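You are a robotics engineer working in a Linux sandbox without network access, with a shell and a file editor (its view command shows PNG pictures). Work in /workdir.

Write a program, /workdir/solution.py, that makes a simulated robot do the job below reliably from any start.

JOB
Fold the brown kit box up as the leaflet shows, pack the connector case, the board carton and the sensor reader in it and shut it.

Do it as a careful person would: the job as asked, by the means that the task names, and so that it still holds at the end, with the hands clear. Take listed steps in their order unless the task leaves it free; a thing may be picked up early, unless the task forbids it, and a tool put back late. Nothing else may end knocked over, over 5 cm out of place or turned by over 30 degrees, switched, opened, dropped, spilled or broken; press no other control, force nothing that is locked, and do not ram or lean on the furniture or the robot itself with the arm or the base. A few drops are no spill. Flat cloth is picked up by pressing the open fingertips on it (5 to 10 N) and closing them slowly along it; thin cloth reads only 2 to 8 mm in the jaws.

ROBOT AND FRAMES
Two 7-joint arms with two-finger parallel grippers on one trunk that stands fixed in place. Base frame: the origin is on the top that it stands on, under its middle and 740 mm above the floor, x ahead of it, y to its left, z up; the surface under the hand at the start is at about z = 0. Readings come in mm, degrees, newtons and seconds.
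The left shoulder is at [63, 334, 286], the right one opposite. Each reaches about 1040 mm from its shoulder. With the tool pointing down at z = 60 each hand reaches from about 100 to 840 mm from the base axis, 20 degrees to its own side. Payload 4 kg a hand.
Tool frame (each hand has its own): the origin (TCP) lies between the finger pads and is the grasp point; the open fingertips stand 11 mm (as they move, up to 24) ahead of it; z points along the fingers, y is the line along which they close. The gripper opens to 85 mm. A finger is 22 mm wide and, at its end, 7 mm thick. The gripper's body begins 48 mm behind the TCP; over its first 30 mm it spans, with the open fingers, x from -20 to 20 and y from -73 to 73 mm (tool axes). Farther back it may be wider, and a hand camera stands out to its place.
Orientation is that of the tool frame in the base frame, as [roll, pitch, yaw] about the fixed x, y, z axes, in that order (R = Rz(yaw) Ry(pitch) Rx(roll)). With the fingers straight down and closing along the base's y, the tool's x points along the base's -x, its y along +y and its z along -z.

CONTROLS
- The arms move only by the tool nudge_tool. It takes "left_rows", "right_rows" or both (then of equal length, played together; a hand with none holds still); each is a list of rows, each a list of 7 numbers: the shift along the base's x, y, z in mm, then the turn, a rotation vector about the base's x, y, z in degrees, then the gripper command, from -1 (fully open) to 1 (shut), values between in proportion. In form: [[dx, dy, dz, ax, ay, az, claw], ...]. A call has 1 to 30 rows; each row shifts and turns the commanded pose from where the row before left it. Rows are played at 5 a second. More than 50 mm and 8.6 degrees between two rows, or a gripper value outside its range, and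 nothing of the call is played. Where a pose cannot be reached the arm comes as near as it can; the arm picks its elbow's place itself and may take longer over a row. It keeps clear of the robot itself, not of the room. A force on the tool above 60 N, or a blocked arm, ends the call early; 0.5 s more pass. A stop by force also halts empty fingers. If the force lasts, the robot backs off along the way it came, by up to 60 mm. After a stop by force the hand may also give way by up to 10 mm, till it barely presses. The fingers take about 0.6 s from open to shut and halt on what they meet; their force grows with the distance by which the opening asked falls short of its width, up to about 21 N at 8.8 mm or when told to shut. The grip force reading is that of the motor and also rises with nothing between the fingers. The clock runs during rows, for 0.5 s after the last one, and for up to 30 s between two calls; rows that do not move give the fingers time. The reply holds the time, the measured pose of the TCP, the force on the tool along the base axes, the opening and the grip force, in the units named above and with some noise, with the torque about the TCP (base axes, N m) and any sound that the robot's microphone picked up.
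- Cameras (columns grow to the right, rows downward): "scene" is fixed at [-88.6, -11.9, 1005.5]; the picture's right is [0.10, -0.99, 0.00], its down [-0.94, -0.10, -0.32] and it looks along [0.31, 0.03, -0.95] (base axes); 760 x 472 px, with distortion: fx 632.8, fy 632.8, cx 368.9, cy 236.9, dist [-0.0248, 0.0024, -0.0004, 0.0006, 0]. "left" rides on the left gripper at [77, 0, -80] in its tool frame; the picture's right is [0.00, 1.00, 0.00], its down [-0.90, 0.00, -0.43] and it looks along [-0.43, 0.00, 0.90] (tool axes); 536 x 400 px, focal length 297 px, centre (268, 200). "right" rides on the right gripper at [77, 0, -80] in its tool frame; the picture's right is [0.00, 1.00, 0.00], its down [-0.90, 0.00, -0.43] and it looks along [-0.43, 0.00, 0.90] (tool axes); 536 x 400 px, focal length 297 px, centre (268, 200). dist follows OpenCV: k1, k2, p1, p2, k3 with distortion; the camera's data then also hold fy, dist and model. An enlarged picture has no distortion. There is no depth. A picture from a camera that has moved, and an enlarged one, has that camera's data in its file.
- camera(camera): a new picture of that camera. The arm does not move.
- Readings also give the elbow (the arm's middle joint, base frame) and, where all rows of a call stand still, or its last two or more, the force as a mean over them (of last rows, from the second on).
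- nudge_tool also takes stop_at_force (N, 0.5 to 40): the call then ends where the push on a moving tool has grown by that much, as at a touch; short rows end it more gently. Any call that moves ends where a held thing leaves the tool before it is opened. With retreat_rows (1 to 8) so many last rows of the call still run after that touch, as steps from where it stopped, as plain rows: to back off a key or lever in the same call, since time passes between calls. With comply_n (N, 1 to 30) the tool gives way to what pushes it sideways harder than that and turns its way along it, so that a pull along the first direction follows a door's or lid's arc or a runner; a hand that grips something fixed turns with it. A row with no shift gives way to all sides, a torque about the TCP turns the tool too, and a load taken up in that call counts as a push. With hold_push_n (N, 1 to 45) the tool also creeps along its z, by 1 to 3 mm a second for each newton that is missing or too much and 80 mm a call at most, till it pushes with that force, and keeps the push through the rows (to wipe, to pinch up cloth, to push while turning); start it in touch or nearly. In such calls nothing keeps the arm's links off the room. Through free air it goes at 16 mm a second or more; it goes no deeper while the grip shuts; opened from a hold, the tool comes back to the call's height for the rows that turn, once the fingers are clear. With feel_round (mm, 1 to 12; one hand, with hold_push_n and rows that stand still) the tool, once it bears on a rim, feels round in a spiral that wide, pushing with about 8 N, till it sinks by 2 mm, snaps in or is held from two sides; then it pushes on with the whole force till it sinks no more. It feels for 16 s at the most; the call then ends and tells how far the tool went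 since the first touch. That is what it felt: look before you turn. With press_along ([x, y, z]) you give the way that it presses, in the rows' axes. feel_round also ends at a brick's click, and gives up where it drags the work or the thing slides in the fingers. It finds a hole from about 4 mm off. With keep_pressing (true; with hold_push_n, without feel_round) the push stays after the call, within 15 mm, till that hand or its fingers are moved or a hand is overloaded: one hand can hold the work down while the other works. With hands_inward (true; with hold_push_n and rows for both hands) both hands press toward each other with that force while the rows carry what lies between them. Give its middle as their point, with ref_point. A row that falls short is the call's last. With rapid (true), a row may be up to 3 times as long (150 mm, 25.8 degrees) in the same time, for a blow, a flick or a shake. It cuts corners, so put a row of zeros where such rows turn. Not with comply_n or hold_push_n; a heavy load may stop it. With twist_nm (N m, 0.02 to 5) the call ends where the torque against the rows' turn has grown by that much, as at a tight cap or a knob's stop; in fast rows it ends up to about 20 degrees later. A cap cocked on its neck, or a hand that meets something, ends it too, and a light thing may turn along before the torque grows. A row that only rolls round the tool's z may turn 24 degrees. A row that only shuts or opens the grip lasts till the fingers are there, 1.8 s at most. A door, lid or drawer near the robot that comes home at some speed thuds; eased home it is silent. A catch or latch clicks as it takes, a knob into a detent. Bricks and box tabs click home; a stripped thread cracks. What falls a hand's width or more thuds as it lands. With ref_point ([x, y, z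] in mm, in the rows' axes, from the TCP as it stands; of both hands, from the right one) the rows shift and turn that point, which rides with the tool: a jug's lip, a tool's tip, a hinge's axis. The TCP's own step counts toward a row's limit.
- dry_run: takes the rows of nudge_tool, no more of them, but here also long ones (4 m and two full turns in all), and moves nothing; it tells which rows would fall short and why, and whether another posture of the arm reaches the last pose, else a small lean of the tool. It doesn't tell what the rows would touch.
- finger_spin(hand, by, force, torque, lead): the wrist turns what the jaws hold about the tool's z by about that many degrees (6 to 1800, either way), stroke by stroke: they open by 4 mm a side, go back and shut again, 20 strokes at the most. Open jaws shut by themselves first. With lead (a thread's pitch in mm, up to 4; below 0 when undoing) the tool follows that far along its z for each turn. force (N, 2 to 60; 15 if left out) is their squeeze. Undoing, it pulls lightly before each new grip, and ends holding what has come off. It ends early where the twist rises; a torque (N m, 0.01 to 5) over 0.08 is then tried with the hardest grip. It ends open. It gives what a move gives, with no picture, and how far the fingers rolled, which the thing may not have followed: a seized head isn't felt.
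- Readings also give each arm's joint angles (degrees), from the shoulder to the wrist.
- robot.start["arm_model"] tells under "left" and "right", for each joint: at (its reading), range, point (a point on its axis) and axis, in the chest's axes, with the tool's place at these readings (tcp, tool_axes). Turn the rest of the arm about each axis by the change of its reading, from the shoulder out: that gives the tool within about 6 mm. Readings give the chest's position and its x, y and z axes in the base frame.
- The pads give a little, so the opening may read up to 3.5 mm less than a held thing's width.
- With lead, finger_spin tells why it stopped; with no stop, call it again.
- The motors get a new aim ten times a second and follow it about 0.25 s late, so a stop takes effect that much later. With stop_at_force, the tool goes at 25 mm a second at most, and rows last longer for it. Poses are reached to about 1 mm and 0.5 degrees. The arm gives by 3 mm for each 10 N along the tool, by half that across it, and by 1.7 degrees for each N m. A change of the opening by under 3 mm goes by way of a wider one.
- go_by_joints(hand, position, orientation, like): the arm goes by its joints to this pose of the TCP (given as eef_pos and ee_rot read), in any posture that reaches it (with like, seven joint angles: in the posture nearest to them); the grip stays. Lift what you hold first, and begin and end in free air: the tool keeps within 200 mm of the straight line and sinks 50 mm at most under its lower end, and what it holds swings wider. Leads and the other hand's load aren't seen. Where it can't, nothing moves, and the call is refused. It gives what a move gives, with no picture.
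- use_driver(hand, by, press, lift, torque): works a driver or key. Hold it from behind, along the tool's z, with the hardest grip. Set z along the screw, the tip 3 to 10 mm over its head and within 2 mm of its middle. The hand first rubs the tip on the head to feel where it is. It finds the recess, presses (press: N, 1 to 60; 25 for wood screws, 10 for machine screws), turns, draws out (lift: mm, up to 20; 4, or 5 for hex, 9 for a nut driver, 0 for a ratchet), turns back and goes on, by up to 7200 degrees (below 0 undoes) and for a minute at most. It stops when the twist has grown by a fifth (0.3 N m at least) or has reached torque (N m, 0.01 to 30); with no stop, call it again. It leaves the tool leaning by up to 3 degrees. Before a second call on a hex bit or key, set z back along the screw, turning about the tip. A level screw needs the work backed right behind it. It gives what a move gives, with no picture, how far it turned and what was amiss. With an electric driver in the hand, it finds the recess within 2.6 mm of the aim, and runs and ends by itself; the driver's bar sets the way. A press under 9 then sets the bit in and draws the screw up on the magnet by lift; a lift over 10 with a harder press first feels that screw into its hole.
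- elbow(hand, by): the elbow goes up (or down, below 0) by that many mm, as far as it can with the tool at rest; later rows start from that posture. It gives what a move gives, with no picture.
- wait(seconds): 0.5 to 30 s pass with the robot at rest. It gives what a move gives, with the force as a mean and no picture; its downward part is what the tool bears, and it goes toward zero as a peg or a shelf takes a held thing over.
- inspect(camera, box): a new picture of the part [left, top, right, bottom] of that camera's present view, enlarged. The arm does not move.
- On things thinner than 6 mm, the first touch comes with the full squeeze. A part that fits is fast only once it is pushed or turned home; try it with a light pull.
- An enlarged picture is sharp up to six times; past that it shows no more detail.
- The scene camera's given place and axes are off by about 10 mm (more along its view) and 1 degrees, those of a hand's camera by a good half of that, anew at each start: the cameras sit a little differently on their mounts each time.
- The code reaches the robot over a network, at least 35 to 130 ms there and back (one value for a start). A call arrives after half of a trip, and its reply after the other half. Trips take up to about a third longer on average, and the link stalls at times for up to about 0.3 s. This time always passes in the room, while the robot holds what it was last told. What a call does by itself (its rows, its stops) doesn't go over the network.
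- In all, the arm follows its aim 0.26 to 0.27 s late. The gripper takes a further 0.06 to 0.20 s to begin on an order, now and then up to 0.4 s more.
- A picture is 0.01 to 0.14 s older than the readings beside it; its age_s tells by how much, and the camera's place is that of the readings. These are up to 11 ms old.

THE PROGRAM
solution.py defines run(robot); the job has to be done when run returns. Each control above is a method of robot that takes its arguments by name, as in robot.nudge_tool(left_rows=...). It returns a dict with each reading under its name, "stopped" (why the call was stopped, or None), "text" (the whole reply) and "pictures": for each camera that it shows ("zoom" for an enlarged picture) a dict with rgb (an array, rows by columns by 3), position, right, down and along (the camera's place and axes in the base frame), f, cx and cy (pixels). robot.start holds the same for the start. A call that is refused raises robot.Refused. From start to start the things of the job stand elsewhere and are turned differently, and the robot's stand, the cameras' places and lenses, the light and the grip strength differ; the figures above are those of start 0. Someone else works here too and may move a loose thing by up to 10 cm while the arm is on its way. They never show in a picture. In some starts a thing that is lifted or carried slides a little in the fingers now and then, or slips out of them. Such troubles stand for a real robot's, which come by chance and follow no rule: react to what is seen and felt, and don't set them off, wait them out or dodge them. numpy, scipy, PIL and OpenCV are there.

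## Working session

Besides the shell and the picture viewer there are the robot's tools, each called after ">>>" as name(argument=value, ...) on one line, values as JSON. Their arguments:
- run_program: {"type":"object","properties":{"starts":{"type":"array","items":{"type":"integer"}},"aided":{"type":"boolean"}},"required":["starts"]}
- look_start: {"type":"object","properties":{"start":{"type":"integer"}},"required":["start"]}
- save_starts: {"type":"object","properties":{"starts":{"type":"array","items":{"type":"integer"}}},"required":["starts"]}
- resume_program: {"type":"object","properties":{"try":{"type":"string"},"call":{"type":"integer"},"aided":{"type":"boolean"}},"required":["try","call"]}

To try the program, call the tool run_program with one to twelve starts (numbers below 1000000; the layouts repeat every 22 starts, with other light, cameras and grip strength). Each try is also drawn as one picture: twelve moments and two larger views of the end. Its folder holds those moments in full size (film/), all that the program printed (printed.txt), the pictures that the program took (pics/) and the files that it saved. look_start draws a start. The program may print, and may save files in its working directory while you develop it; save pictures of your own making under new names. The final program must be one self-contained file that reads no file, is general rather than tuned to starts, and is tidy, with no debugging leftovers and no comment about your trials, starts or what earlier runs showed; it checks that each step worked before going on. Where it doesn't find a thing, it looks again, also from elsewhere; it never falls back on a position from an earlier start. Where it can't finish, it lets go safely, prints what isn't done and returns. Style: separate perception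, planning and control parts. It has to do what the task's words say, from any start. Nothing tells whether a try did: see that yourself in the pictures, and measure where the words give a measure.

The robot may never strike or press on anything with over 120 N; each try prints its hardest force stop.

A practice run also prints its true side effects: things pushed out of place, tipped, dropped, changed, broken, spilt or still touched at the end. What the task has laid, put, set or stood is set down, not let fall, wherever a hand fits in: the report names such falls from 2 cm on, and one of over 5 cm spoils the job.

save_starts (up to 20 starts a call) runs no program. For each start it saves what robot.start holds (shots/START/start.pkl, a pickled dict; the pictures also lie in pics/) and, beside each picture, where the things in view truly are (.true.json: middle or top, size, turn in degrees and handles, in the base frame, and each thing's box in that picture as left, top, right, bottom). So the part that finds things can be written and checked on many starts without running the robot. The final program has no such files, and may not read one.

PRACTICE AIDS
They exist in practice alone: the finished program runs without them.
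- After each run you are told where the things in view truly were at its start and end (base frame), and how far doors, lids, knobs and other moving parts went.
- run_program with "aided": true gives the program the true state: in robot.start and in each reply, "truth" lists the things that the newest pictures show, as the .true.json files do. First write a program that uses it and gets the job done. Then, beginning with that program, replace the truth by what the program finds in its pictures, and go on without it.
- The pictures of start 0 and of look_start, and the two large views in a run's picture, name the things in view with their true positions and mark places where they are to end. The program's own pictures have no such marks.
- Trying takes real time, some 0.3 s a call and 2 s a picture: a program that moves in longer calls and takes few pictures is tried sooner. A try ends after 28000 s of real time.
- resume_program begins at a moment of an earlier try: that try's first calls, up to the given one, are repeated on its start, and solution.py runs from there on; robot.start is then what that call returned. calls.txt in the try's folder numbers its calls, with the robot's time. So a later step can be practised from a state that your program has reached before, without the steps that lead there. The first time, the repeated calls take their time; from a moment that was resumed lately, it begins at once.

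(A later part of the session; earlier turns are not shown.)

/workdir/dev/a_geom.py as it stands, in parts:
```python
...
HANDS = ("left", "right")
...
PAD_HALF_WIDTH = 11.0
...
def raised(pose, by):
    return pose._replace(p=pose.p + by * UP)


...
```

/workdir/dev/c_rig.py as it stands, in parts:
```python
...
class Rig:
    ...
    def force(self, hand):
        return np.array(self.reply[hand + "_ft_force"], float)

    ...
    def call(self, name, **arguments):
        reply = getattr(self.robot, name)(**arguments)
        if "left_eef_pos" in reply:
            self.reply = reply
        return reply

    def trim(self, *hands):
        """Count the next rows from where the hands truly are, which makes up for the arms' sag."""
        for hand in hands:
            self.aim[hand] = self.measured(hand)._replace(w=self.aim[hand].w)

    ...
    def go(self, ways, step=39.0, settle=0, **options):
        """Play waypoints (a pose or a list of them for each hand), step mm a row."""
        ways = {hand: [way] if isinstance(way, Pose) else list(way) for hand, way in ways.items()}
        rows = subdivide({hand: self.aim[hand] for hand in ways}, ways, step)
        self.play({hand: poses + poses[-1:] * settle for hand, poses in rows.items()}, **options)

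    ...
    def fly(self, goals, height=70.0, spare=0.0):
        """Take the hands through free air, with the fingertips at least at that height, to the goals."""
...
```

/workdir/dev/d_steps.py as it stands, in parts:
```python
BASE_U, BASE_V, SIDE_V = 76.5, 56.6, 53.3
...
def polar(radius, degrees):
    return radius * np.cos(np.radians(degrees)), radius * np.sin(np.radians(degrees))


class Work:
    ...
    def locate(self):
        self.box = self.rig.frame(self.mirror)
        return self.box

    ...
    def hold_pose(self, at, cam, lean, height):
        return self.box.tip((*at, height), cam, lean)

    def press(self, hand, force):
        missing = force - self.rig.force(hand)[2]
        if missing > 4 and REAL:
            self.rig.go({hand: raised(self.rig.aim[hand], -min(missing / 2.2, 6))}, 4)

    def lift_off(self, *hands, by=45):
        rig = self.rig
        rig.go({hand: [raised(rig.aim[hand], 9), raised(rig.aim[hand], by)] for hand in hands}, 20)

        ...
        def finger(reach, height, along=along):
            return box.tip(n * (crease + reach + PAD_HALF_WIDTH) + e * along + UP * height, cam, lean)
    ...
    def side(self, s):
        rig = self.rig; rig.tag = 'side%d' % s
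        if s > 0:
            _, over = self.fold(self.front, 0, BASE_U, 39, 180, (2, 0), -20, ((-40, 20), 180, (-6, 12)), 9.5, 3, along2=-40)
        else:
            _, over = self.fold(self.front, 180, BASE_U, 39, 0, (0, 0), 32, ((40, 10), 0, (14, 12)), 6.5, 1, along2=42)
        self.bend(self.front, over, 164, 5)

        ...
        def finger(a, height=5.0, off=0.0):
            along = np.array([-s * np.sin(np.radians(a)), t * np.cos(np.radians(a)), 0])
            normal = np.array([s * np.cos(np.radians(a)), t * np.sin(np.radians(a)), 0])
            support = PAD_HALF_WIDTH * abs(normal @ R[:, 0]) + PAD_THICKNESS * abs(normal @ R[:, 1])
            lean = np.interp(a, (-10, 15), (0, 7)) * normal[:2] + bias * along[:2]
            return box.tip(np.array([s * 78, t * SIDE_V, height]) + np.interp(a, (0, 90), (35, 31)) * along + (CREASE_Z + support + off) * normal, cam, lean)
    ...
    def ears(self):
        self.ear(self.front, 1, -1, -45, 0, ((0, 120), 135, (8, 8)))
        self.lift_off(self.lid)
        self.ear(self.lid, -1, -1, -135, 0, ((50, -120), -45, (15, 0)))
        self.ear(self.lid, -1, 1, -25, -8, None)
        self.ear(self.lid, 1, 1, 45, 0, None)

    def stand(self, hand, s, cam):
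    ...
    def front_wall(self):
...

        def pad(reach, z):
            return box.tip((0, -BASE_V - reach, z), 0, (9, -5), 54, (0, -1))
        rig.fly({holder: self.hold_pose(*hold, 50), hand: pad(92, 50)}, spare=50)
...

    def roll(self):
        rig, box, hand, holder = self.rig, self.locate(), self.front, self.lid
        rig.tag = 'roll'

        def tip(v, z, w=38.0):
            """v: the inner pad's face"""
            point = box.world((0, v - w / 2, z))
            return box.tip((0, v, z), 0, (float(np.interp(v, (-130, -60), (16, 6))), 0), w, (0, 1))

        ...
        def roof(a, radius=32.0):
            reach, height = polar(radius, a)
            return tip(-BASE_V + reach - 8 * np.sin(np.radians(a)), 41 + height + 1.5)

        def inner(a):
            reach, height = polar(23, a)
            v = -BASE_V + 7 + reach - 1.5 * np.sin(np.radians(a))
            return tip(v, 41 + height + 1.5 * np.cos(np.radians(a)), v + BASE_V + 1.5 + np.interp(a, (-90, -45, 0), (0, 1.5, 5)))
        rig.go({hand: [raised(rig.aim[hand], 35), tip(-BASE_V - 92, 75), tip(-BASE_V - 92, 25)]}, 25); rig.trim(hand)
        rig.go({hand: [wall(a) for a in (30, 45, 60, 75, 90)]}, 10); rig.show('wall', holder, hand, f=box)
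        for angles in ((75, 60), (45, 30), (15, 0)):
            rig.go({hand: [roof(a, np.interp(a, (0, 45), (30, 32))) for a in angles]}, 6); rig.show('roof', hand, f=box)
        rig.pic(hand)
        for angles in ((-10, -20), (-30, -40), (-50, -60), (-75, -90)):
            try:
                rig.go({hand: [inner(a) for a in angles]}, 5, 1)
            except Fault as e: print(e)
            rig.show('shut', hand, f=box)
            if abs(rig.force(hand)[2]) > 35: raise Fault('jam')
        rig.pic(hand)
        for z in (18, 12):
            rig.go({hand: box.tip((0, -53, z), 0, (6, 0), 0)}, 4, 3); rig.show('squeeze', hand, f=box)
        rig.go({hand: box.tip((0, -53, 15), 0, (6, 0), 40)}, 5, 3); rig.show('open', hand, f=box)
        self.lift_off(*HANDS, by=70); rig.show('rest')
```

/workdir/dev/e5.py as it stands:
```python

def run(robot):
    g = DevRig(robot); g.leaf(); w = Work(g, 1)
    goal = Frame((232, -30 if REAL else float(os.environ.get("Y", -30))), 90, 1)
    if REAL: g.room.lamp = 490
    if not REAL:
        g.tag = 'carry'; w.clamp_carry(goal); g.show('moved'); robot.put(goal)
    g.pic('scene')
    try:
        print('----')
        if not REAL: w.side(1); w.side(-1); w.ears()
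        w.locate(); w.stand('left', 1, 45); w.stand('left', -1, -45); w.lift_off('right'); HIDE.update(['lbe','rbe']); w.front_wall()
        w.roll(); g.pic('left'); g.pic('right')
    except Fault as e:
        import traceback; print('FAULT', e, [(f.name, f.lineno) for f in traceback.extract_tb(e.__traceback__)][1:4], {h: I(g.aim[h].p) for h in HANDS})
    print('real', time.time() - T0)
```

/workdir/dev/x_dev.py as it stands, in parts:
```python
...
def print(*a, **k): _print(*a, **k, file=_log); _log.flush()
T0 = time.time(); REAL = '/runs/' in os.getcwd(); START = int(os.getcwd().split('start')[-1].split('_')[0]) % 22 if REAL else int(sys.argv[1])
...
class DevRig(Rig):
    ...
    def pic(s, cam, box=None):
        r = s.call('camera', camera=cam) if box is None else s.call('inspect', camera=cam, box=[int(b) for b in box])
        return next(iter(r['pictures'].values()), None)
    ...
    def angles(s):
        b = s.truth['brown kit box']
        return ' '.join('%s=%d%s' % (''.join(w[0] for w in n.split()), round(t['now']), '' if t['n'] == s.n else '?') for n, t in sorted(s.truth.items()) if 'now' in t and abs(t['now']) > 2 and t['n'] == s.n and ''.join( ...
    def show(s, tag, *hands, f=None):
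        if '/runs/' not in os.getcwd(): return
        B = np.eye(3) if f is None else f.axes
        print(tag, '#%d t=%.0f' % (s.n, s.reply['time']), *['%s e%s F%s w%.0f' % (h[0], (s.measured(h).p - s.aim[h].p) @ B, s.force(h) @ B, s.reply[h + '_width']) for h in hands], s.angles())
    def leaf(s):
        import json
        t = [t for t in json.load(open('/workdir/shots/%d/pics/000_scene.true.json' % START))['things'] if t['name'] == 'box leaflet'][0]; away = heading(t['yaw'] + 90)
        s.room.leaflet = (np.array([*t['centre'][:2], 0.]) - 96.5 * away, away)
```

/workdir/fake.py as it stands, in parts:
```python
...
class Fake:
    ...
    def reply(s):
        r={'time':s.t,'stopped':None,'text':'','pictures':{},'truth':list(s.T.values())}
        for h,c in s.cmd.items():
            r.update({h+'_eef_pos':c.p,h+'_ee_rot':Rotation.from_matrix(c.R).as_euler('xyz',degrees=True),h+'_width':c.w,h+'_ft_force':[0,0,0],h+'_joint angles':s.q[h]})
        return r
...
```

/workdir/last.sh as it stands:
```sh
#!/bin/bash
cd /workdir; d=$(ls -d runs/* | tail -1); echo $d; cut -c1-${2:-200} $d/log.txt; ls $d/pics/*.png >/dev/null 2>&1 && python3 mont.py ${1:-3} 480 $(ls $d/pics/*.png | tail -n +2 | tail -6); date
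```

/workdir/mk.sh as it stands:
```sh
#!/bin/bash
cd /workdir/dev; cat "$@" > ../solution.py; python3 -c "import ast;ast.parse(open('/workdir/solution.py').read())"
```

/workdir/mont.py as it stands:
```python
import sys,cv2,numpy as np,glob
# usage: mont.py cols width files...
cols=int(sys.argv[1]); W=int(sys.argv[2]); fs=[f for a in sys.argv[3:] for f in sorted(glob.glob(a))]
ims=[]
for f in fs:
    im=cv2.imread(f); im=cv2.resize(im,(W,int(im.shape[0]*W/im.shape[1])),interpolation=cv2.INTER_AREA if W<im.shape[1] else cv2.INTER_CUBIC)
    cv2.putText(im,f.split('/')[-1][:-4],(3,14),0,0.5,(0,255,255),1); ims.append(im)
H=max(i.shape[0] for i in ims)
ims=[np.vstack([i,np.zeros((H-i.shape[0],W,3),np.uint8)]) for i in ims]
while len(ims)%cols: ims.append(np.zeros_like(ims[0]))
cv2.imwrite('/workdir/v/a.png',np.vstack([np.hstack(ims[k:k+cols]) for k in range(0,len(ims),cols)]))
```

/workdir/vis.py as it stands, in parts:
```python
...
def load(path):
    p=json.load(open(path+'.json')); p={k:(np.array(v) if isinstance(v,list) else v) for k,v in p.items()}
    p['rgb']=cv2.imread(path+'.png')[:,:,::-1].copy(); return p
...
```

```bash
cd /workdir && ./last.sh
```

```text
runs/034_start6
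----
stand #4 t=193 l e[-0.6 -0.6  0.8] F[-0.3  0.6  1.4] w0 lbe=82 lfe=84 rbe=82 rfe=83 rs=92 | 235 -34 2 y1 t0
rest #5 t=194 lbe=82 lfe=84 rbe=82 rfe=83 rs=88 | 235 -34 2 y1 t0
stand #9 t=202 l e[0.9 0.7 1.3] F[-1.3 -0.7 -0.7] w0 lbe=82 lfe=84 ls=92 rbe=82 rfe=83 rs=88 | 235 -33 2 y1 t0
rest #10 t=203 lbe=82 lfe=84 ls=88 rbe=82 rfe=83 rs=88 | 235 -33 2 y1 t0
  swing front l 235 -1 94 | 2 39 -49 135 -28 3 -104 | dq 7 dt 6.1
down #18 t=222 l e[ 0.4  0.1 11.3] F[-1.1 -2.  27.2] w0 r e[0.5 0.5 0.6] F[-0.2  1.9  1.7] w55 lfe=84 ls=88 rfe=83 rs=88 | 235 -33 1 y1 t0
edge #19 t=224 r e[ 1.3 -3.4 -0.1] F[  1.4 -10.2   1.4] w56 lfe=84 ls=88 rfe=83 rs=88 | 235 -33 1 y1 t0
first #20 t=226 r e[2.3 0.6 1.1] F[ 0.1  0.4 -0.5] w54 lfe=84 ls=88 rfe=83 rs=88 | 235 -33 1 y1 t0
set #21 t=228 r e[1.3 1.4 0. ] F[-1.2  0.3  4.8] w55 lfe=84 ls=88 rfe=83 rs=88 | 235 -33 1 y1 t0
second #22 t=232 r e[1.3 0.8 0.4] F[-0.1 -0.2 -0.4] w54 lfe=84 ls=88 rfe=83 rs=88 wt=10 | 235 -33 1 y1 t0
set #23 t=234 r e[1.9 1.5 0.7] F[ 0.3 -0.3 -0.2] w54 lfe=84 ls=88 rfe=83 rs=88 wt=10 | 235 -33 1 y1 t0
wall #25 t=239 l e[ 0.6  0.5 11.3] F[-2.  -1.2 27. ] w0 r e[-0.5  4.3 -0.1] F[-0.1 -0.6 -0.3] w38 lfe=84 ls=88 rfe=83 rs=88 wt=10 | 235 -33 1 y1 t0
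roof #26 t=240 r e[-0.6  2.8  1.1] F[ 0.1 -0.2  0.1] w38 lfe=84 ls=88 rfe=83 rs=88 wt=10 | 235 -33 1 y1 t0
roof #27 t=242 r e[-0.9  1.9 -0.7] F[ 0.4 -0.4 -0.2] w38 lfe=84 ls=88 rfe=83 rs=88 wt=10 | 235 -33 1 y1 t0
roof #28 t=243 r e[-0.8  2.4 -0.8] F[-0.6  0.2  0.4] w38 lfe=84 ls=88 rfe=83 rs=88 wt=10 | 235 -33 1 y1 t0
shut #30 t=245 r e[-0.1  2.4 -0.4] F[-0.4  0.2  0.5] w34 lfe=84 ls=88 rfe=83 rs=88 wt=10 | 235 -33 1 y1 t0
shut #31 t=246 r e[-0.8  2.3 -0.2] F[-0.1  0.9 -0.4] w30 lfe=84 ls=88 rfe=83 rs=88 wt=10 | 235 -33 1 y1 t0
shut #32 t=247 r e[-0.4  1.7 -0.7] F[-0.1 -0.1  0.6] w22 lfe=84 ls=88 rfe=83 rs=88 wt=10 | 235 -33 1 y1 t0
shut #33 t=248 r e[-0.4  1.9  0.4] F[-0.1 -0.6  0.4] w10 lfe=84 ls=88 rfe=83 rs=88 wt=10 | 235 -33 1 y1 t0
squeeze #35 t=250 r e[-0.4  2.   0.5] F[-0.4 -0.3 -0.9] w0 lfe=84 ls=88 rfe=83 rs=88 wt=10 | 235 -33 1 y1 t0
squeeze #36 t=252 r e[-1.4  2.1  0.5] F[ 0.   0.  -0.1] w0 lfe=84 ls=88 rfe=83 rs=88 wt=10 | 235 -33 1 y1 t0
open #37 t=254 r e[-1.2  2.2 -0.3] F[-0.6  0.4 -0.2] w40 lfe=84 ls=88 rfe=83 rs=88 wt=10 | 235 -33 1 y1 t0
rest #38 t=256 lfe=84 ls=88 rfe=83 rs=88 wt=10 | 235 -33 2 y1 t0
real 196.40967297554016
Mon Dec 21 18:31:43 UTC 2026
```

```bash
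cd /workdir && cat > dev/e6.py <<'E'

def run(robot):
    g = DevRig(robot); g.leaf(); w = Work(g, 1); g.room.lamp = 490
    g.pic('scene'); box = w.locate(); HIDE.update(['lbe','rbe','lfe','rfe','ls','rs']); hand = 'right'
    def test(name, lean, pre, sink, ang, step, wd=54):
        pad = lambda reach, z: box.tip((0, -BASE_V - reach, z), 0, lean, wd, (0, -1))
        g.go({hand: [pad(90, 8)]}, 20, 1); g.trim(hand)
        g.go({hand: [pad(89, -sink), pad(82 - pre, -sink)]}, 5); g.show(name, hand, f=box)
        g.go({hand: [pad(*polar(82 - pre, a)) for a in (ang / 2, ang)]}, step)
        out = []
        for i in range(7):
            F = g.force(hand) @ box.axes; out.append('%.1f:%.1f/%.1f' % (g.reply['time'], F[1], F[2]))
            if i == 0: out.append(g.angles().split('|')[0])
            if F[1] > -1.5: break
            g.call('wait', seconds=0.5 + 0.25 * i)
        print('    ', *out)
        g.go({hand: [pad(88, 25)]}, 20)
    try:
        test('A', (9, -5), 4, 0.5, 15, 20)
        test('B', (9, 0), 4, 0.5, 15, 20)
        test('C', (9, 4), 4, 0.5, 15, 20)
        test('D', (9, 0), 2.5, 0.5, 15, 20)
        test('E', (9, 0), 4, 2.5, 15, 20)
    except Fault as e:
        print('FAULT', e)
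    print('real', time.time() - T0)
E
./mk.sh a_geom.py b_arm.py c_rig.py x_dev.py d_steps.py e6.py; sed -n 86,90p runs/034_start6/calls.txt
```

```text
86 219.2 s nudge_tool
87 220.6 s nudge_tool
88 222.3 s nudge_tool
89 223.8 s nudge_tool
90 226.1 s nudge_tool
```

>>> resume_program(try="034_start6", call=88, aided=true)

```text
start 6: the program ran to its end; ended at 245 s after 15 calls; force stops 0; side effects: kit box is still touched; picture: runs/035_start6/film.png
truly, at the start (base frame, mm): brown kit box middle [146.0, 22.0, 2.0], turned -80.0 degrees; connector case middle [3.0, 176.0, 9.0], turned -16.0 degrees; brown kit box inside top [147.0, 22.0, 3.0], turned -80.0 degrees; board carton middle [238.0, 309.0, 9.0], turned 127.0 degrees; sensor reader middle [267.0, -304.0, 9.0], turned -68.0 degrees; box leaflet middle [483.0, -78.0, 133.0], turned -97.0 degrees; brown kit box right lid wing middle [308.0, -38.0, 2.0], turned to 0.0 degrees (shut 90.0, open 0.0); brown kit box lid flap middle [357.0, 57.0, 2.0], turned to 0.0 degrees (shut 90.0, open 0.0); brown kit box lid middle [291.0, 46.0, 2.0], turned to -0.0 degrees (shut 90.0, open 0.0); brown kit box right back ear middle [236.0, -60.0, 2.0], turned to 0.0 degrees (shut 90.0, open 0.0); brown kit box back wall middle [221.0, 35.0, 2.0], turned to -0.0 degrees (shut 90.0, open 0.0); brown kit box left lid wing middle [279.0, 132.0, 2.0], turned to 0.0 degrees (shut 90.0, open 0.0); brown kit box right side middle [162.0, -73.0, 2.0], turned to 0.0 degrees (shut 90.0, open 0.0); hub hood middle [245.0, 725.0, 40.0], turned -90.0 degrees; brown kit box left back ear middle [204.0, 129.0, 2.0], turned to 0.0 degrees (shut 90.0, open 0.0)
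truly, at the end (base frame, mm): brown kit box middle [235.0, -33.0, 2.0], turned 1.0 degrees; connector case middle [3.0, 176.0, 9.0], turned -16.0 degrees; brown kit box inside top [235.0, -31.0, 3.0], turned 1.0 degrees; board carton middle [238.0, 309.0, 9.0], turned 127.0 degrees; sensor reader middle [267.0, -304.0, 9.0], turned -68.0 degrees; brown kit box inner wall middle [237.0, -154.0, 2.0], turned to 0.4 degrees (shut 90.0, open 0.0); brown kit box wall top middle [237.0, -132.0, 2.0], turned to 0.3 degrees (shut 90.0, open 0.0); brown kit box front wall middle [237.0, -109.0, 2.0], turned to 0.0 degrees (shut 90.0, open 0.0); brown kit box back wall middle [234.0, 43.0, 2.0], turned to 0.2 degrees (shut 90.0, open 0.0); brown kit box right back ear middle [289.0, 25.0, 22.0], turned to 81.7 degrees (shut 90.0, open 0.0); brown kit box left back ear middle [179.0, 23.0, 22.0], turned to 81.7 degrees (shut 90.0, open 0.0); brown kit box right front ear middle [289.0, -88.0, 22.0], turned to 83.2 degrees (shut 90.0, open 0.0); brown kit box left front ear middle [183.0, -89.0, 22.0], turned to 84.5 degrees (shut 90.0, open 0.0); brown kit box right side middle [313.0, -31.0, 21.0], turned to 87.8 degrees (shut 90.0, open 0.0); brown kit box left side middle [158.0, -34.0, 21.0], turned to 87.9 degrees (shut 90.0, open 0.0); brown kit box lid middle [233.0, 114.0, 2.0], turned to 0.0 degrees (shut 90.0, open 0.0)
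truly, parts that move: brown kit box right lid wing turns from 90 (shut) to 0 (open) degrees: 0 at the start, 0 to 0.2 on the way, 0.2 at the end; brown kit box lid flap turns from 90 (shut) to 0 (open) degrees: 0 at the start, 0 to 0.1 on the way, 0.1 at the end; brown kit box lid turns from 90 (shut) to 0 (open) degrees: -0 at the start, -0 to 0.1 on the way, 0 at the end; brown kit box right back ear turns from 90 (shut) to 0 (open) degrees: 0 at the start, 0 to 81.7 on the way, 81.7 at the end; brown kit box back wall turns from 90 (shut) to 0 (open) degrees: -0 at the start, -0 to 0.2 on the way, 0.2 at the end; brown kit box left lid wing turns from 90 (shut) to 0 (open) degrees: 0 at the start, 0 to 0.2 on the way, 0.2 at the end; brown kit box right side turns from 90 (shut) to 0 (open) degrees: 0 at the start, 0 to 92.1 on the way, 87.8 at the end; brown kit box left back ear turns from 90 (shut) to 0 (open) degrees: 0 at the start, 0 to 81.8 on the way, 81.7 at the end
```

```bash
cd /workdir && ./last.sh 2>/dev/null
```

```text
runs/035_start6
A #3 t=225 r e[ 0.7 -4.   0.1] F[ 0.2 -6.4  5. ] w56  | 235 -33 1 y1 t0
     226.1:-7.1/0.0 fw=7 iw=6 wt=6  227.2:-8.0/0.5 228.7:-8.2/1.1 230.3:-7.9/0.9 232.2:-7.8/1.0 234.3:-7.7/0.6 236.8:-7.3/1.0
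B #14 t=244 r e[-0.5 -4.   0.9] F[  1.4 -12.4   6.8] w56  | 235 -33 1 y1 t0
  #15 ['stopped in row 2 (right hand): the held thing left the tool']
FAULT stopped in row 2 (right hand): the held thing left the tool; the commanded pose is now the measured one
real 73.64012122154236
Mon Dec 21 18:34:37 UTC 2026
```

```bash
cd /workdir && cat > dev/e6.py <<'E'

def run(robot):
    g = DevRig(robot); g.leaf(); w = Work(g, 1); g.room.lamp = 490
    g.pic('scene'); box = w.locate(); HIDE.update(['lbe','rbe','lfe','rfe','ls','rs']); hand = 'right'
    def test(name, lean, pre, sink, legs, step, wd=54):
        pad = lambda reach, z: box.tip((0, -BASE_V - reach, z), 0, lean, wd, (0, -1))
        g.go({hand: [pad(90, 8)]}, 20, 1); g.trim(hand)
        g.go({hand: [pad(89, -sink), pad(82 - pre, -sink)]}, 5); g.show(name, hand, f=box)
        out = []
        for leg in legs:
            try: g.go({hand: [pad(*polar(82 - pre - a / 20, a)) for a in leg]}, step)
            except Fault as e: print(e)
            F = g.force(hand) @ box.axes; out.append('%d: %.1f/%.1f w%.1f %s;' % (leg[-1], F[1], F[2], g.reply[hand + '_width'], g.angles().split('|')[0]))
            if F[1] > -1.5: break
        print('    ', *out)
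        g.go({hand: [pad(88, 35)]}, 20)
    try:
        test('A', (9, -5), 4, 0.5, [(5, 10), (15, 20), (25,)], 8)
        test('B', (9, -5), 4, -1, [(5, 10), (15, 20), (25,)], 8)
        test('C', (9, -5), 2.5, 0.5, [(5, 10), (15, 20), (25,)], 8)
        test('D', (9, -5), 4, 0.5, [(5, 10, 15, 20, 25), (30,), (35,), (40,), (50,), (60,), (70,)], 8)
    except Fault as e:
        print('FAULT', e)
    print('real', time.time() - T0)
E
./mk.sh a_geom.py b_arm.py c_rig.py x_dev.py d_steps.py e6.py
```

```text
(no output)
```

>>> resume_program(try="034_start6", call=88, aided=true)

```text
start 6: the program ran to its end; ended at 250 s after 25 calls; force stops 0; side effects: kit box is still touched; picture: runs/036_start6/film.png
truly, at the start (base frame, mm): brown kit box middle [146.0, 22.0, 2.0], turned -80.0 degrees; connector case middle [3.0, 176.0, 9.0], turned -16.0 degrees; brown kit box inside top [147.0, 22.0, 3.0], turned -80.0 degrees; board carton middle [238.0, 309.0, 9.0], turned 127.0 degrees; sensor reader middle [267.0, -304.0, 9.0], turned -68.0 degrees; box leaflet middle [483.0, -78.0, 133.0], turned -97.0 degrees; brown kit box right lid wing middle [308.0, -38.0, 2.0], turned to 0.0 degrees (shut 90.0, open 0.0); brown kit box lid flap middle [357.0, 57.0, 2.0], turned to 0.0 degrees (shut 90.0, open 0.0); brown kit box lid middle [291.0, 46.0, 2.0], turned to -0.0 degrees (shut 90.0, open 0.0); brown kit box right back ear middle [236.0, -60.0, 2.0], turned to 0.0 degrees (shut 90.0, open 0.0); brown kit box back wall middle [221.0, 35.0, 2.0], turned to -0.0 degrees (shut 90.0, open 0.0); brown kit box left lid wing middle [279.0, 132.0, 2.0], turned to 0.0 degrees (shut 90.0, open 0.0); brown kit box right side middle [162.0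, -73.0, 2.0], turned to 0.0 degrees (shut 90.0, open 0.0); hub hood middle [245.0, 725.0, 40.0], turned -90.0 degrees; brown kit box left back ear middle [204.0, 129.0, 2.0], turned to 0.0 degrees (shut 90.0, open 0.0)
truly, at the end (base frame, mm): brown kit box middle [235.0, -33.0, 1.0], turned 1.0 degrees; connector case middle [3.0, 176.0, 9.0], turned -16.0 degrees; brown kit box inside top [235.0, -31.0, 3.0], turned 1.0 degrees; board carton middle [238.0, 309.0, 9.0], turned 127.0 degrees; sensor reader middle [267.0, -304.0, 9.0], turned -68.0 degrees; brown kit box back wall middle [234.0, 43.0, 1.0], turned to 0.2 degrees (shut 90.0, open 0.0); brown kit box inner wall middle [237.0, -155.0, 2.0], turned to -1.2 degrees (shut 90.0, open 0.0); brown kit box right back ear middle [290.0, 24.0, 22.0], turned to 81.7 degrees (shut 90.0, open 0.0); brown kit box wall top middle [237.0, -132.0, 2.0], turned to 0.4 degrees (shut 90.0, open 0.0); brown kit box left back ear middle [179.0, 23.0, 22.0], turned to 81.7 degrees (shut 90.0, open 0.0); brown kit box front wall middle [237.0, -109.0, 2.0], turned to 0.5 degrees (shut 90.0, open 0.0); brown kit box right side middle [313.0, -32.0, 21.0], turned to 87.8 degrees (shut 90.0, open 0.0); brown kit box left side middle [158.0, -34.0, 21.0], turned to 87.9 degrees (shut 90.0, open 0.0); brown kit box right front ear middle [289.0, -88.0, 22.0], turned to 83.2 degrees (shut 90.0, open 0.0); brown kit box left front ear middle [183.0, -89.0, 22.0], turned to 84.5 degrees (shut 90.0, open 0.0); brown kit box lid middle [233.0, 114.0, 2.0], turned to -0.1 degrees (shut 90.0, open 0.0)
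truly, parts that move: brown kit box right lid wing turns from 90 (shut) to 0 (open) degrees: 0 at the start, 0 to 0 on the way, 0 at the end; brown kit box lid flap turns from 90 (shut) to 0 (open) degrees: 0 at the start, 0 to 0 on the way, 0 at the end; brown kit box lid turns from 90 (shut) to 0 (open) degrees: -0 at the start, -0.1 to 0.1 on the way, -0.1 at the end; brown kit box right back ear turns from 90 (shut) to 0 (open) degrees: 0 at the start, 0 to 81.7 on the way, 81.7 at the end; brown kit box back wall turns from 90 (shut) to 0 (open) degrees: -0 at the start, -0 to 0.2 on the way, 0.2 at the end; brown kit box left lid wing turns from 90 (shut) to 0 (open) degrees: 0 at the start, 0 to 0 on the way, 0 at the end; brown kit box right side turns from 90 (shut) to 0 (open) degrees: 0 at the start, 0 to 87.8 on the way, 87.8 at the end; brown kit box left back ear turns from 90 (shut) to 0 (open) degrees: 0 at the start, 0 to 81.7 on the way, 81.7 at the end
```

```bash
cd /workdir && ./last.sh 3 300 2>/dev/null
```

```text
runs/036_start6
A #3 t=225 r e[ 0.6 -3.8  0.1] F[ 1.3 -8.1  2.4] w56  | 235 -33 1 y1 t0
     10: -10.0/1.4 w56.1 fw=4 iw=4 wt=5 ; 20: -6.9/2.0 w55.4 fw=9 iw=9 wt=10 ; 25: -6.1/1.3 w55.4 fw=13 iw=10 wt=11 ;
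B #9 t=232 r e[ 0.2 -3.3 -1.4] F[  2.6 -11.3   0.3] w56  | 235 -33 1 y1 t0
     10: -9.3/0.8 w56.2 fw=4 iw=5 wt=5 ; 20: -8.8/1.8 w56.2 fw=9 iw=10 wt=11 ; 25: -8.1/2.1 w56.2 fw=11 iw=12 wt=13 ;
C #15 t=238 r e[-0.7 -2.3  0.3] F[ 0.7 -4.8 -0.1] w55  | 235 -33 1 y1 t0
     10: -3.9/-0.7 w55.3 fw=6 iw=3 wt=4 ; 20: -4.3/0.0 w55.3 fw=11 iw=8 wt=9 ; 25: 0.4/-0.3 w54.2  ;
D #21 t=246 r e[-1.6 -3.2 -0.5] F[ 0.5 -7.6  9.9] w56  | 235 -33 1 y1 t0
     25: -8.4/1.8 w55.9 fw=11 iw=11 wt=12 ; 30: -8.0/1.5 w55.9 fw=14 iw=13 wt=14 ; 35: 1.1/-0.9 w54.2  ;
real 47.24053120613098
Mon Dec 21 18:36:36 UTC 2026
```

```bash
cd /workdir
python3 - <<'E'
p='dev/d_steps.py'; s=open(p).read()
a=s.index("        def pad(reach, z):\n            return box.tip((0, -BASE_V - reach, z), 0, (9, -5)"); b=s.index("    def roll")
s=s[:a]+'''        def finger(a, off, z=0.0):
            reach, height = polar(68, a)
            return box.tip((71.2 + PAD_HALF_WIDTH + off, -BASE_V - reach, height + z), 0)
        if rig.force(holder)[2] < 15:
            rig.fly({holder: self.hold_pose(*hold, 50), hand: finger(0, 8, 50)}, spare=50)
            rig.go({holder: self.hold_pose(*hold, 9), hand: finger(0, 8, 6)}, 20, 1)
            rig.trim(*HANDS)
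        else:
            rig.go({hand: [raised(rig.aim[hand], 20), finger(0, 8, 20), finger(0, 8, 6)]}, 30, 1); rig.trim(hand)
        rig.go({holder: self.hold_pose(*hold, -10), hand: finger(0, 6, -1)}, 5, 1); rig.show('down', holder, hand, f=box)
        self.press(holder, 28)
        rig.go({hand: finger(0, -5, -1)}, 4, 1); rig.show('edge', hand, f=box)
        rig.go({hand: [finger(a, -5, -1) for a in range(5, 45, 5)]}, 8); rig.show('first', hand, f=box)
        rig.go({hand: [finger(a, -5, -1) for a in range(50, 90, 10)]}, 8); rig.show('second', hand, f=box)
        rig.go({hand: [finger(70, -4), finger(60, 10)]}, 15); rig.show('set', hand, f=box)

'''+s[b:]
s=s.replace("[raised(rig.aim[hand], 35), tip(-BASE_V - 92, 75), tip(-BASE_V - 92, 25)]","[raised(rig.aim[hand], 20), tip(-BASE_V - 88, 80), tip(-BASE_V - 88, 28)]")
open(p,'w').write(s)
p='dev/e5.py'; s=open(p).read()
s=s.replace("if not REAL: w.side(1); w.side(-1); w.ears()\n        w.locate(); w.stand('left', 1, 45); w.stand('left', -1, -45); w.lift_off('right');","if not REAL: w.side(1); w.side(-1); w.ears(); w.locate(); w.stand('left', 1, 45); w.stand('left', -1, -45); w.lift_off('right')\n       ")
open(p,'w').write(s)
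E
./mk.sh a_geom.py b_arm.py c_rig.py x_dev.py d_steps.py e5.py && python3 fake.py 6 2>&1 | grep -E "stand|FAULT|front|roll|Error"
```

```text
  swing stand l 128 -5 82 | 78 26 0 124 0 30 -33 | dq 0 dt 3.0
  swing front l 270 140 120 | 42 15 0 131 0 33 3 | dq 0 dt 3.0
  swing front l 233 2 94 | 2 39 -49 136 -31 4 -99 | dq 0 dt 3.0
  swing front r 322 -155 94 | 55 23 28 129 -21 32 -12 | dq 0 dt 3.0
  !roll #92 clear 12 slack 17 | r 69 29 24 128 -30 33 -21 l-r row3 2 9
  !roll #94 clear 10 slack 17 | r 68 30 23 128 -31 32 -20 l-r row0 2 9
  !roll #95 clear 11 slack 16 | r 67 31 22 129 -32 30 -19 l-r row0 2 9
```

>>> resume_program(try="034_start6", call=88, aided=true)

```text
start 6: the program ran to its end; ended at 256 s after 24 calls; force stops 0; side effects: none; picture: runs/037_start6/film.png
truly, at the start (base frame, mm): brown kit box middle [146.0, 22.0, 2.0], turned -80.0 degrees; connector case middle [3.0, 176.0, 9.0], turned -16.0 degrees; brown kit box inside top [147.0, 22.0, 3.0], turned -80.0 degrees; board carton middle [238.0, 309.0, 9.0], turned 127.0 degrees; sensor reader middle [267.0, -304.0, 9.0], turned -68.0 degrees; box leaflet middle [483.0, -78.0, 133.0], turned -97.0 degrees; brown kit box right lid wing middle [308.0, -38.0, 2.0], turned to 0.0 degrees (shut 90.0, open 0.0); brown kit box lid flap middle [357.0, 57.0, 2.0], turned to 0.0 degrees (shut 90.0, open 0.0); brown kit box lid middle [291.0, 46.0, 2.0], turned to -0.0 degrees (shut 90.0, open 0.0); brown kit box right back ear middle [236.0, -60.0, 2.0], turned to 0.0 degrees (shut 90.0, open 0.0); brown kit box back wall middle [221.0, 35.0, 2.0], turned to -0.0 degrees (shut 90.0, open 0.0); brown kit box left lid wing middle [279.0, 132.0, 2.0], turned to 0.0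 degrees (shut 90.0, open 0.0); brown kit box right side middle [162.0, -73.0, 2.0], turned to 0.0 degrees (shut 90.0, open 0.0); hub hood middle [245.0, 725.0, 40.0], turned -90.0 degrees; brown kit box left back ear middle [204.0, 129.0, 2.0], turned to 0.0 degrees (shut 90.0, open 0.0)
truly, at the end (base frame, mm): brown kit box middle [235.0, -35.0, 2.0], turned 0.0 degrees; connector case middle [3.0, 176.0, 9.0], turned -16.0 degrees; brown kit box inside top [235.0, -33.0, 3.0], turned 0.0 degrees; board carton middle [238.0, 309.0, 9.0], turned 127.0 degrees; sensor reader middle [267.0, -304.0, 9.0], turned -68.0 degrees; brown kit box inner wall middle [235.0, -98.0, 51.0], turned to 30.6 degrees (shut 90.0, open 0.0); brown kit box wall top middle [235.0, -114.0, 36.0], turned to 56.6 degrees (shut 90.0, open 0.0); brown kit box right back ear middle [290.0, 22.0, 22.0], turned to 81.6 degrees (shut 90.0, open 0.0); brown kit box left back ear middle [179.0, 22.0, 22.0], turned to 81.7 degrees (shut 90.0, open 0.0); brown kit box front wall middle [235.0, -103.0, 17.0], turned to 52.1 degrees (shut 90.0, open 0.0); brown kit box back wall middle [234.0, 42.0, 2.0], turned to 0.0 degrees (shut 90.0, open 0.0); brown kit box right front ear middle [288.0, -90.0, 22.0], turned to 85.2 degrees (shut 90.0, open 0.0); brown kit box left front ear middle [182.0, -90.0, 22.0], turned to 85.3 degrees (shut 90.0, open 0.0); brown kit box right side middle [312.0, -35.0, 21.0], turned to 87.8 degrees (shut 90.0, open 0.0); brown kit box left side middle [157.0, -35.0, 21.0], turned to 87.9 degrees (shut 90.0, open 0.0); brown kit box lid middle [234.0, 113.0, 2.0], turned to -0.0 degrees (shut 90.0, open 0.0)
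truly, parts that move: brown kit box right lid wing turns from 90 (shut) to 0 (open) degrees: 0 at the start, 0 to 0 on the way, 0 at the end; brown kit box lid flap turns from 90 (shut) to 0 (open) degrees: 0 at the start, 0 to 0 on the way, 0 at the end; brown kit box lid turns from 90 (shut) to 0 (open) degrees: -0 at the start, -0 to 0.1 on the way, -0 at the end; brown kit box right back ear turns from 90 (shut) to 0 (open) degrees: 0 at the start, 0 to 81.7 on the way, 81.6 at the end; brown kit box back wall turns from 90 (shut) to 0 (open) degrees: -0 at the start, -0 to 0.5 on the way, 0 at the end; brown kit box left lid wing turns from 90 (shut) to 0 (open) degrees: 0 at the start, 0 to 0 on the way, 0 at the end; brown kit box right side turns from 90 (shut) to 0 (open) degrees: 0 at the start, 0 to 90.8 on the way, 87.8 at the end; brown kit box left back ear turns from 90 (shut) to 0 (open) degrees: 0 at the start, 0 to 81.7 on the way, 81.7 at the end
```

```bash
cd /workdir && ./last.sh 3 300 2>/dev/null
```

```text
runs/037_start6
----
down #3 t=225 l e[-0.2 -0.2 11. ] F[-1.9 -1.6 28.8] w0 r e[0.3 0.  1. ] F[-0.3 -0.5  3. ] w0 lfe=84 ls=88 rfe=83 rs=88 | 235 -33 1 y1 t0
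edge #4 t=227 r e[ 5.6 -0.2  1. ] F[ 8.8 -3.   3.3] w0 lfe=84 ls=88 rfe=83 rs=88 | 235 -33 1 y1 t0
first #5 t=229 r e[ 3.9 -0.1 -0.8] F[ 9.1 -4.6 -0.6] w0 fw=36 iw=3 lfe=84 ls=88 rfe=83 rs=88 wt=5 | 234 -33 1 y0 t0
second #6 t=232 r e[4.1 0.5 0.1] F[ 7.8 -1.7 -1.2] w0 fw=76 iw=3 lfe=88 ls=87 rfe=88 rs=86 wt=5 | 234 -33 1 y0 t0
set #7 t=233 r e[0.8 0.7 0.5] F[0.1 1.1 0.9] w0 fw=36 lfe=85 ls=87 rfe=83 rs=86 | 234 -33 1 y0 t0
wall #9 t=238 l e[-0.7  0.1 11. ] F[-2.3 -1.4 30.5] w0 r e[0.  1.3 0.2] F[-0.6 -2.3  0.9] w38 fw=91 iw=5 lfe=90 ls=86 rfe=90 rs=84 wt=6 | 234 -33 1 y0 t0
roof #10 t=240 r e[0.8 1.2 0.3] F[ 0.8 -2.5  2.4] w38 fw=91 iw=12 lfe=90 ls=86 rfe=91 rs=84 wt=16 | 234 -33 1 y0 t0
roof #11 t=241 r e[0.6 1.6 1.1] F[ 1.2 -0.5  4.2] w38 fw=91 iw=13 lfe=91 ls=86 rfe=92 rs=84 wt=41 | 234 -33 1 y0 t0
roof #12 t=243 r e[0.4 2.3 1.1] F[1.1 0.2 4.4] w39 fw=91 iw=12 lfe=94 ls=87 rfe=96 rs=86 wt=72 | 234 -33 1 y0 t0
shut #14 t=244 r e[0.4 2.6 1.2] F[ 0.  -0.1  4.6] w36 fw=91 iw=12 lfe=93 ls=89 rfe=96 rs=89 wt=89 | 234 -33 1 y0 t0
shut #15 t=246 r e[0.6 1.8 2.5] F[-0.4 -0.7  7.5] w30 fw=91 iw=19 lfe=92 ls=90 rfe=93 rs=91 wt=99 | 234 -33 1 y0 t0
shut #16 t=247 r e[0.6 1.7 3.5] F[ 0.6 -2.7  9.9] w23 fw=91 iw=36 lfe=92 ls=90 rfe=92 rs=91 wt=99 | 234 -33 1 y0 t0
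shut #17 t=248 r e[0.8 3.1 6.5] F[-0.6 -0.6 18.2] w16 fw=90 iw=56 lfe=90 ls=90 rfe=90 rs=91 wt=98 | 234 -33 1 y0 t0
squeeze #19 t=250 r e[0.8 2.7 6.5] F[-1.2 -1.7 18.4] w16 fw=90 iw=56 lfe=90 ls=90 rfe=90 rs=91 wt=98 | 235 -33 1 y0 t0
squeeze #20 t=252 r e[ 0.8  2.6 12.4] F[-3.5 -5.4 37.9] w16 fw=90 iw=56 lfe=90 ls=90 rfe=90 rs=91 wt=98 | 235 -33 1 y0 t0
open #21 t=254 r e[-0.5  1.5 -1.1] F[2.  1.9 0.9] w41 fw=88 iw=49 lfe=89 ls=90 rfe=89 rs=90 wt=97 | 235 -33 1 y0 t0
rest #22 t=256 fw=52 iw=31 lfe=85 ls=88 rfe=85 rs=88 wt=57 | 235 -35 2 y0 t0
real 57.4144127368927
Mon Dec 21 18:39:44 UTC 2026
```

```bash
cd /workdir && ls runs/037_start6/pics/*.png && python3 mont.py 2 640 $(ls runs/037_start6/pics/*right*.png | tail -3) $(ls runs/037_start6/pics/*left*.png | tail -1) && python3 - <<'E'
import json
for t in json.load(open('/workdir/shots/6/pics/000_scene.true.json'))['things']+json.load(open('/workdir/shots/3/pics/000_scene.true.json'))['things']:
    if any(k in t['name'] for k in ('inner','wall top','front wall')): print(t)
E
```

```text
runs/037_start6/pics/120_scene.png
runs/037_start6/pics/133_right.png
runs/037_start6/pics/139_right.png
runs/037_start6/pics/144_left.png
runs/037_start6/pics/145_right.png
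{'name': 'brown kit box front wall', 'centre': [88.0, -86.0, 2.0], 'moves': 'turns', 'axis': [-0.5, 0.87, 0.0], 'pivot': [105.0, -77.0, 2.0], 'now': -0.0, 'shut_open': [90.0, 0.0], 'box': [354, 343, 428, 374]}
```

View /workdir/v/a.png

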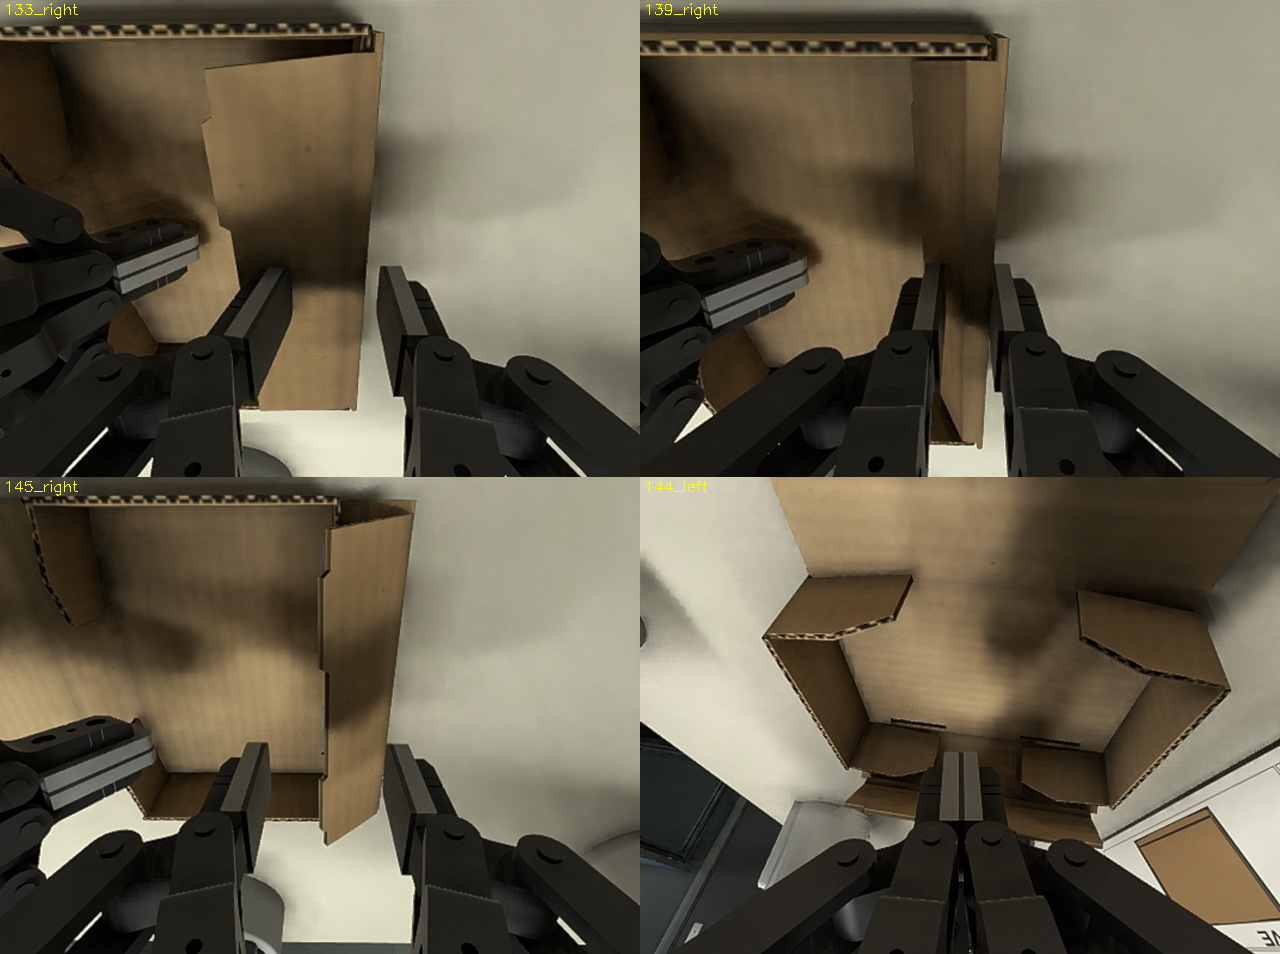

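```bash
cd /workdir && python3 - <<'E'
p='dev/d_steps.py'; s=open(p).read()
a=s.index("        for angles in ((-10, -20)"); b=s.index("        rig.go({hand: box.tip((0, -53, 15), 0, (6, 0), 40)}")
s=s[:a]+'''        for angles in ((-10, -20), (-30, -40), (-50, -58)):
            rig.go({hand: [inner(a) for a in angles]}, 5, 1); rig.show('shut', hand, f=box)
        for z, w in ((23, 16), (23, 8), (24, 0), (26, 0), (28, 0), (22, 0), (17, 0)):
            try:
                rig.go({hand: box.tip((0, -53 + 0.2 * w, z), 0, (6, 0), w)}, 4, 2)
            except Fault as e: print(e)
            rig.show('squeeze %d %d' % (z, w), hand, f=box)
        rig.pic(hand)
'''+s[b:]
s=s.replace("polar(23, a)","polar(26, a)").replace("np.interp(a, (0, 45), (30, 32))","33").replace("def tip(v, z, w=38.0)","def tip(v, z, w=40.0)")
s=s.replace("box.tip((0, -53, 15), 0, (6, 0), 40)","box.tip((0, -53, 20), 0, (6, 0), 30)")
s=s.replace("        rig.pic(hand)\n        for angles in ((-10","        for angles in ((-10")
open(p,'w').write(s)
E
./mk.sh a_geom.py b_arm.py c_rig.py x_dev.py d_steps.py e5.py; sed -i 's/w.roll(); g.pic(.left.); g.pic(.right.)/w.roll(); g.pic("left")/' dev/e5.py
```

```text
(no output)
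```

>>> resume_program(try="034_start6", call=88, aided=true)

```text
start 6: the program ran to its end; ended at 245 s after 14 calls; force stops 0; side effects: kit box is still touched; kit box inner is still touched; picture: runs/038_start6/film.png
truly, at the start (base frame, mm): brown kit box middle [146.0, 22.0, 2.0], turned -80.0 degrees; connector case middle [3.0, 176.0, 9.0], turned -16.0 degrees; brown kit box inside top [147.0, 22.0, 3.0], turned -80.0 degrees; board carton middle [238.0, 309.0, 9.0], turned 127.0 degrees; sensor reader middle [267.0, -304.0, 9.0], turned -68.0 degrees; box leaflet middle [483.0, -78.0, 133.0], turned -97.0 degrees; brown kit box right lid wing middle [308.0, -38.0, 2.0], turned to 0.0 degrees (shut 90.0, open 0.0); brown kit box lid flap middle [357.0, 57.0, 2.0], turned to 0.0 degrees (shut 90.0, open 0.0); brown kit box lid middle [291.0, 46.0, 2.0], turned to -0.0 degrees (shut 90.0, open 0.0); brown kit box right back ear middle [236.0, -60.0, 2.0], turned to 0.0 degrees (shut 90.0, open 0.0); brown kit box back wall middle [221.0, 35.0, 2.0], turned to -0.0 degrees (shut 90.0, open 0.0); brown kit box left lid wing middle [279.0, 132.0, 2.0], turned to 0.0 degrees (shut 90.0, open 0.0); brown kit box right side middle [162.0, -73.0, 2.0], turned to 0.0 degrees (shut 90.0, open 0.0); hub hood middle [245.0, 725.0, 40.0], turned -90.0 degrees; brown kit box left back ear middle [204.0, 129.0, 2.0], turned to 0.0 degrees (shut 90.0, open 0.0)
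truly, at the end (base frame, mm): brown kit box middle [234.0, -33.0, 2.0], turned 0.0 degrees; connector case middle [3.0, 176.0, 9.0], turned -16.0 degrees; brown kit box inside top [234.0, -31.0, 3.0], turned 0.0 degrees; board carton middle [238.0, 309.0, 9.0], turned 127.0 degrees; sensor reader middle [267.0, -304.0, 9.0], turned -68.0 degrees; brown kit box wall top middle [234.0, -85.0, 40.0], turned to 96.5 degrees (shut 90.0, open 0.0); brown kit box inner wall middle [234.0, -64.0, 32.0], turned to 15.5 degrees (shut 90.0, open 0.0); brown kit box front wall middle [234.0, -89.0, 21.0], turned to 90.8 degrees (shut 90.0, open 0.0); brown kit box back wall middle [234.0, 43.0, 2.0], turned to 0.1 degrees (shut 90.0, open 0.0); brown kit box right back ear middle [288.0, 24.0, 21.0], turned to 81.7 degrees (shut 90.0, open 0.0); brown kit box right front ear middle [286.0, -85.0, 21.0], turned to 93.0 degrees (shut 90.0, open 0.0); brown kit box left back ear middle [180.0, 24.0, 21.0], turned to 81.7 degrees (shut 90.0, open 0.0); brown kit box left front ear middle [182.0, -85.0, 21.0], turned to 92.5 degrees (shut 90.0, open 0.0); brown kit box right side middle [310.0, -33.0, 21.0], turned to 90.6 degrees (shut 90.0, open 0.0); brown kit box left side middle [158.0, -33.0, 21.0], turned to 90.4 degrees (shut 90.0, open 0.0); brown kit box lid middle [234.0, 114.0, 2.0], turned to -0.0 degrees (shut 90.0, open 0.0)
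truly, parts that move: brown kit box right lid wing turns from 90 (shut) to 0 (open) degrees: 0 at the start, 0 to 0 on the way, 0 at the end; brown kit box lid flap turns from 90 (shut) to 0 (open) degrees: 0 at the start, 0 to 0 on the way, 0 at the end; brown kit box lid turns from 90 (shut) to 0 (open) degrees: -0 at the start, -0 to 0.1 on the way, -0 at the end; brown kit box right back ear turns from 90 (shut) to 0 (open) degrees: 0 at the start, 0 to 81.7 on the way, 81.7 at the end; brown kit box back wall turns from 90 (shut) to 0 (open) degrees: -0 at the start, -0 to 0.3 on the way, 0.1 at the end; brown kit box left lid wing turns from 90 (shut) to 0 (open) degrees: 0 at the start, 0 to 0 on the way, 0 at the end; brown kit box right side turns from 90 (shut) to 0 (open) degrees: 0 at the start, 0 to 90.6 on the way, 90.6 at the end; brown kit box left back ear turns from 90 (shut) to 0 (open) degrees: 0 at the start, 0 to 81.7 on the way, 81.7 at the end
```

```bash
cd /workdir && ./last.sh 3 300 2>/dev/null
```

```text
runs/038_start6
----
down #3 t=225 l e[-0.2 -0.2 11. ] F[-2.  -1.8 28.8] w0 r e[-0.3  0.2  1. ] F[ 0.5 -0.1  1.1] w0 lfe=84 ls=88 rfe=83 rs=88 | 235 -33 1 y1 t0
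edge #4 t=227 r e[5.5 0.  1. ] F[ 9.9 -2.6  3. ] w0 lfe=84 ls=88 rfe=83 rs=88 | 235 -33 1 y1 t0
first #5 t=229 r e[ 3.2  0.5 -0.8] F[ 8.8 -3.9  0.3] w0 fw=37 iw=3 lfe=84 ls=88 rfe=83 rs=88 wt=5 | 234 -33 1 y0 t0
second #6 t=232 r e[ 3.4  0.9 -0.1] F[ 7.4 -1.5 -0.7] w0 fw=78 iw=3 lfe=88 ls=87 rfe=88 rs=86 wt=5 | 234 -33 1 y0 t0
set #7 t=233 r e[0.4 1.5 0.7] F[0.3 0.3 0.1] w0 fw=36 lfe=85 ls=87 rfe=83 rs=86 | 234 -33 1 y0 t0
wall #9 t=238 l e[-0.8  0.2 11.2] F[-3.6 -0.3 29.5] w0 r e[0.2 1.4 0.5] F[-0.2 -2.1 -0.4] w40 fw=91 iw=5 lfe=90 ls=86 rfe=90 rs=84 wt=6 | 234 -33 1 y0 t0
roof #10 t=240 r e[0.9 1.3 0.6] F[ 0.7 -2.7  2. ] w40 fw=91 iw=12 lfe=90 ls=86 rfe=90 rs=84 wt=16 | 234 -33 1 y0 t0
roof #11 t=241 r e[0.9 2.2 1.5] F[ 1.2 -1.3  2.5] w41 fw=91 iw=13 lfe=91 ls=86 rfe=92 rs=84 wt=40 | 234 -33 1 y0 t0
roof #12 t=243 r e[0.9 2.9 1.5] F[ 1.6 -0.2  4.6] w41 fw=91 iw=13 lfe=94 ls=87 rfe=95 rs=86 wt=70 | 234 -33 1 y0 t0
shut #13 t=244 r e[0.7 2.4 1.6] F[ 0.9 -1.4  3.7] w38 fw=91 iw=11 lfe=93 ls=89 rfe=95 rs=89 wt=89 | 234 -33 1 y0 t0
  #14 ['stopped in row 3 (right hand): the held thing left the tool']
FAULT stopped in row 3 (right hand): the held thing left the tool; the commanded pose is now the measured one [('roll', 697), ('go', 388), ('play', 465)] {'left': '235 0 29', 'right': '238 -76 55'}
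real 37.90411877632141
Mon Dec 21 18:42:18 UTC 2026
```

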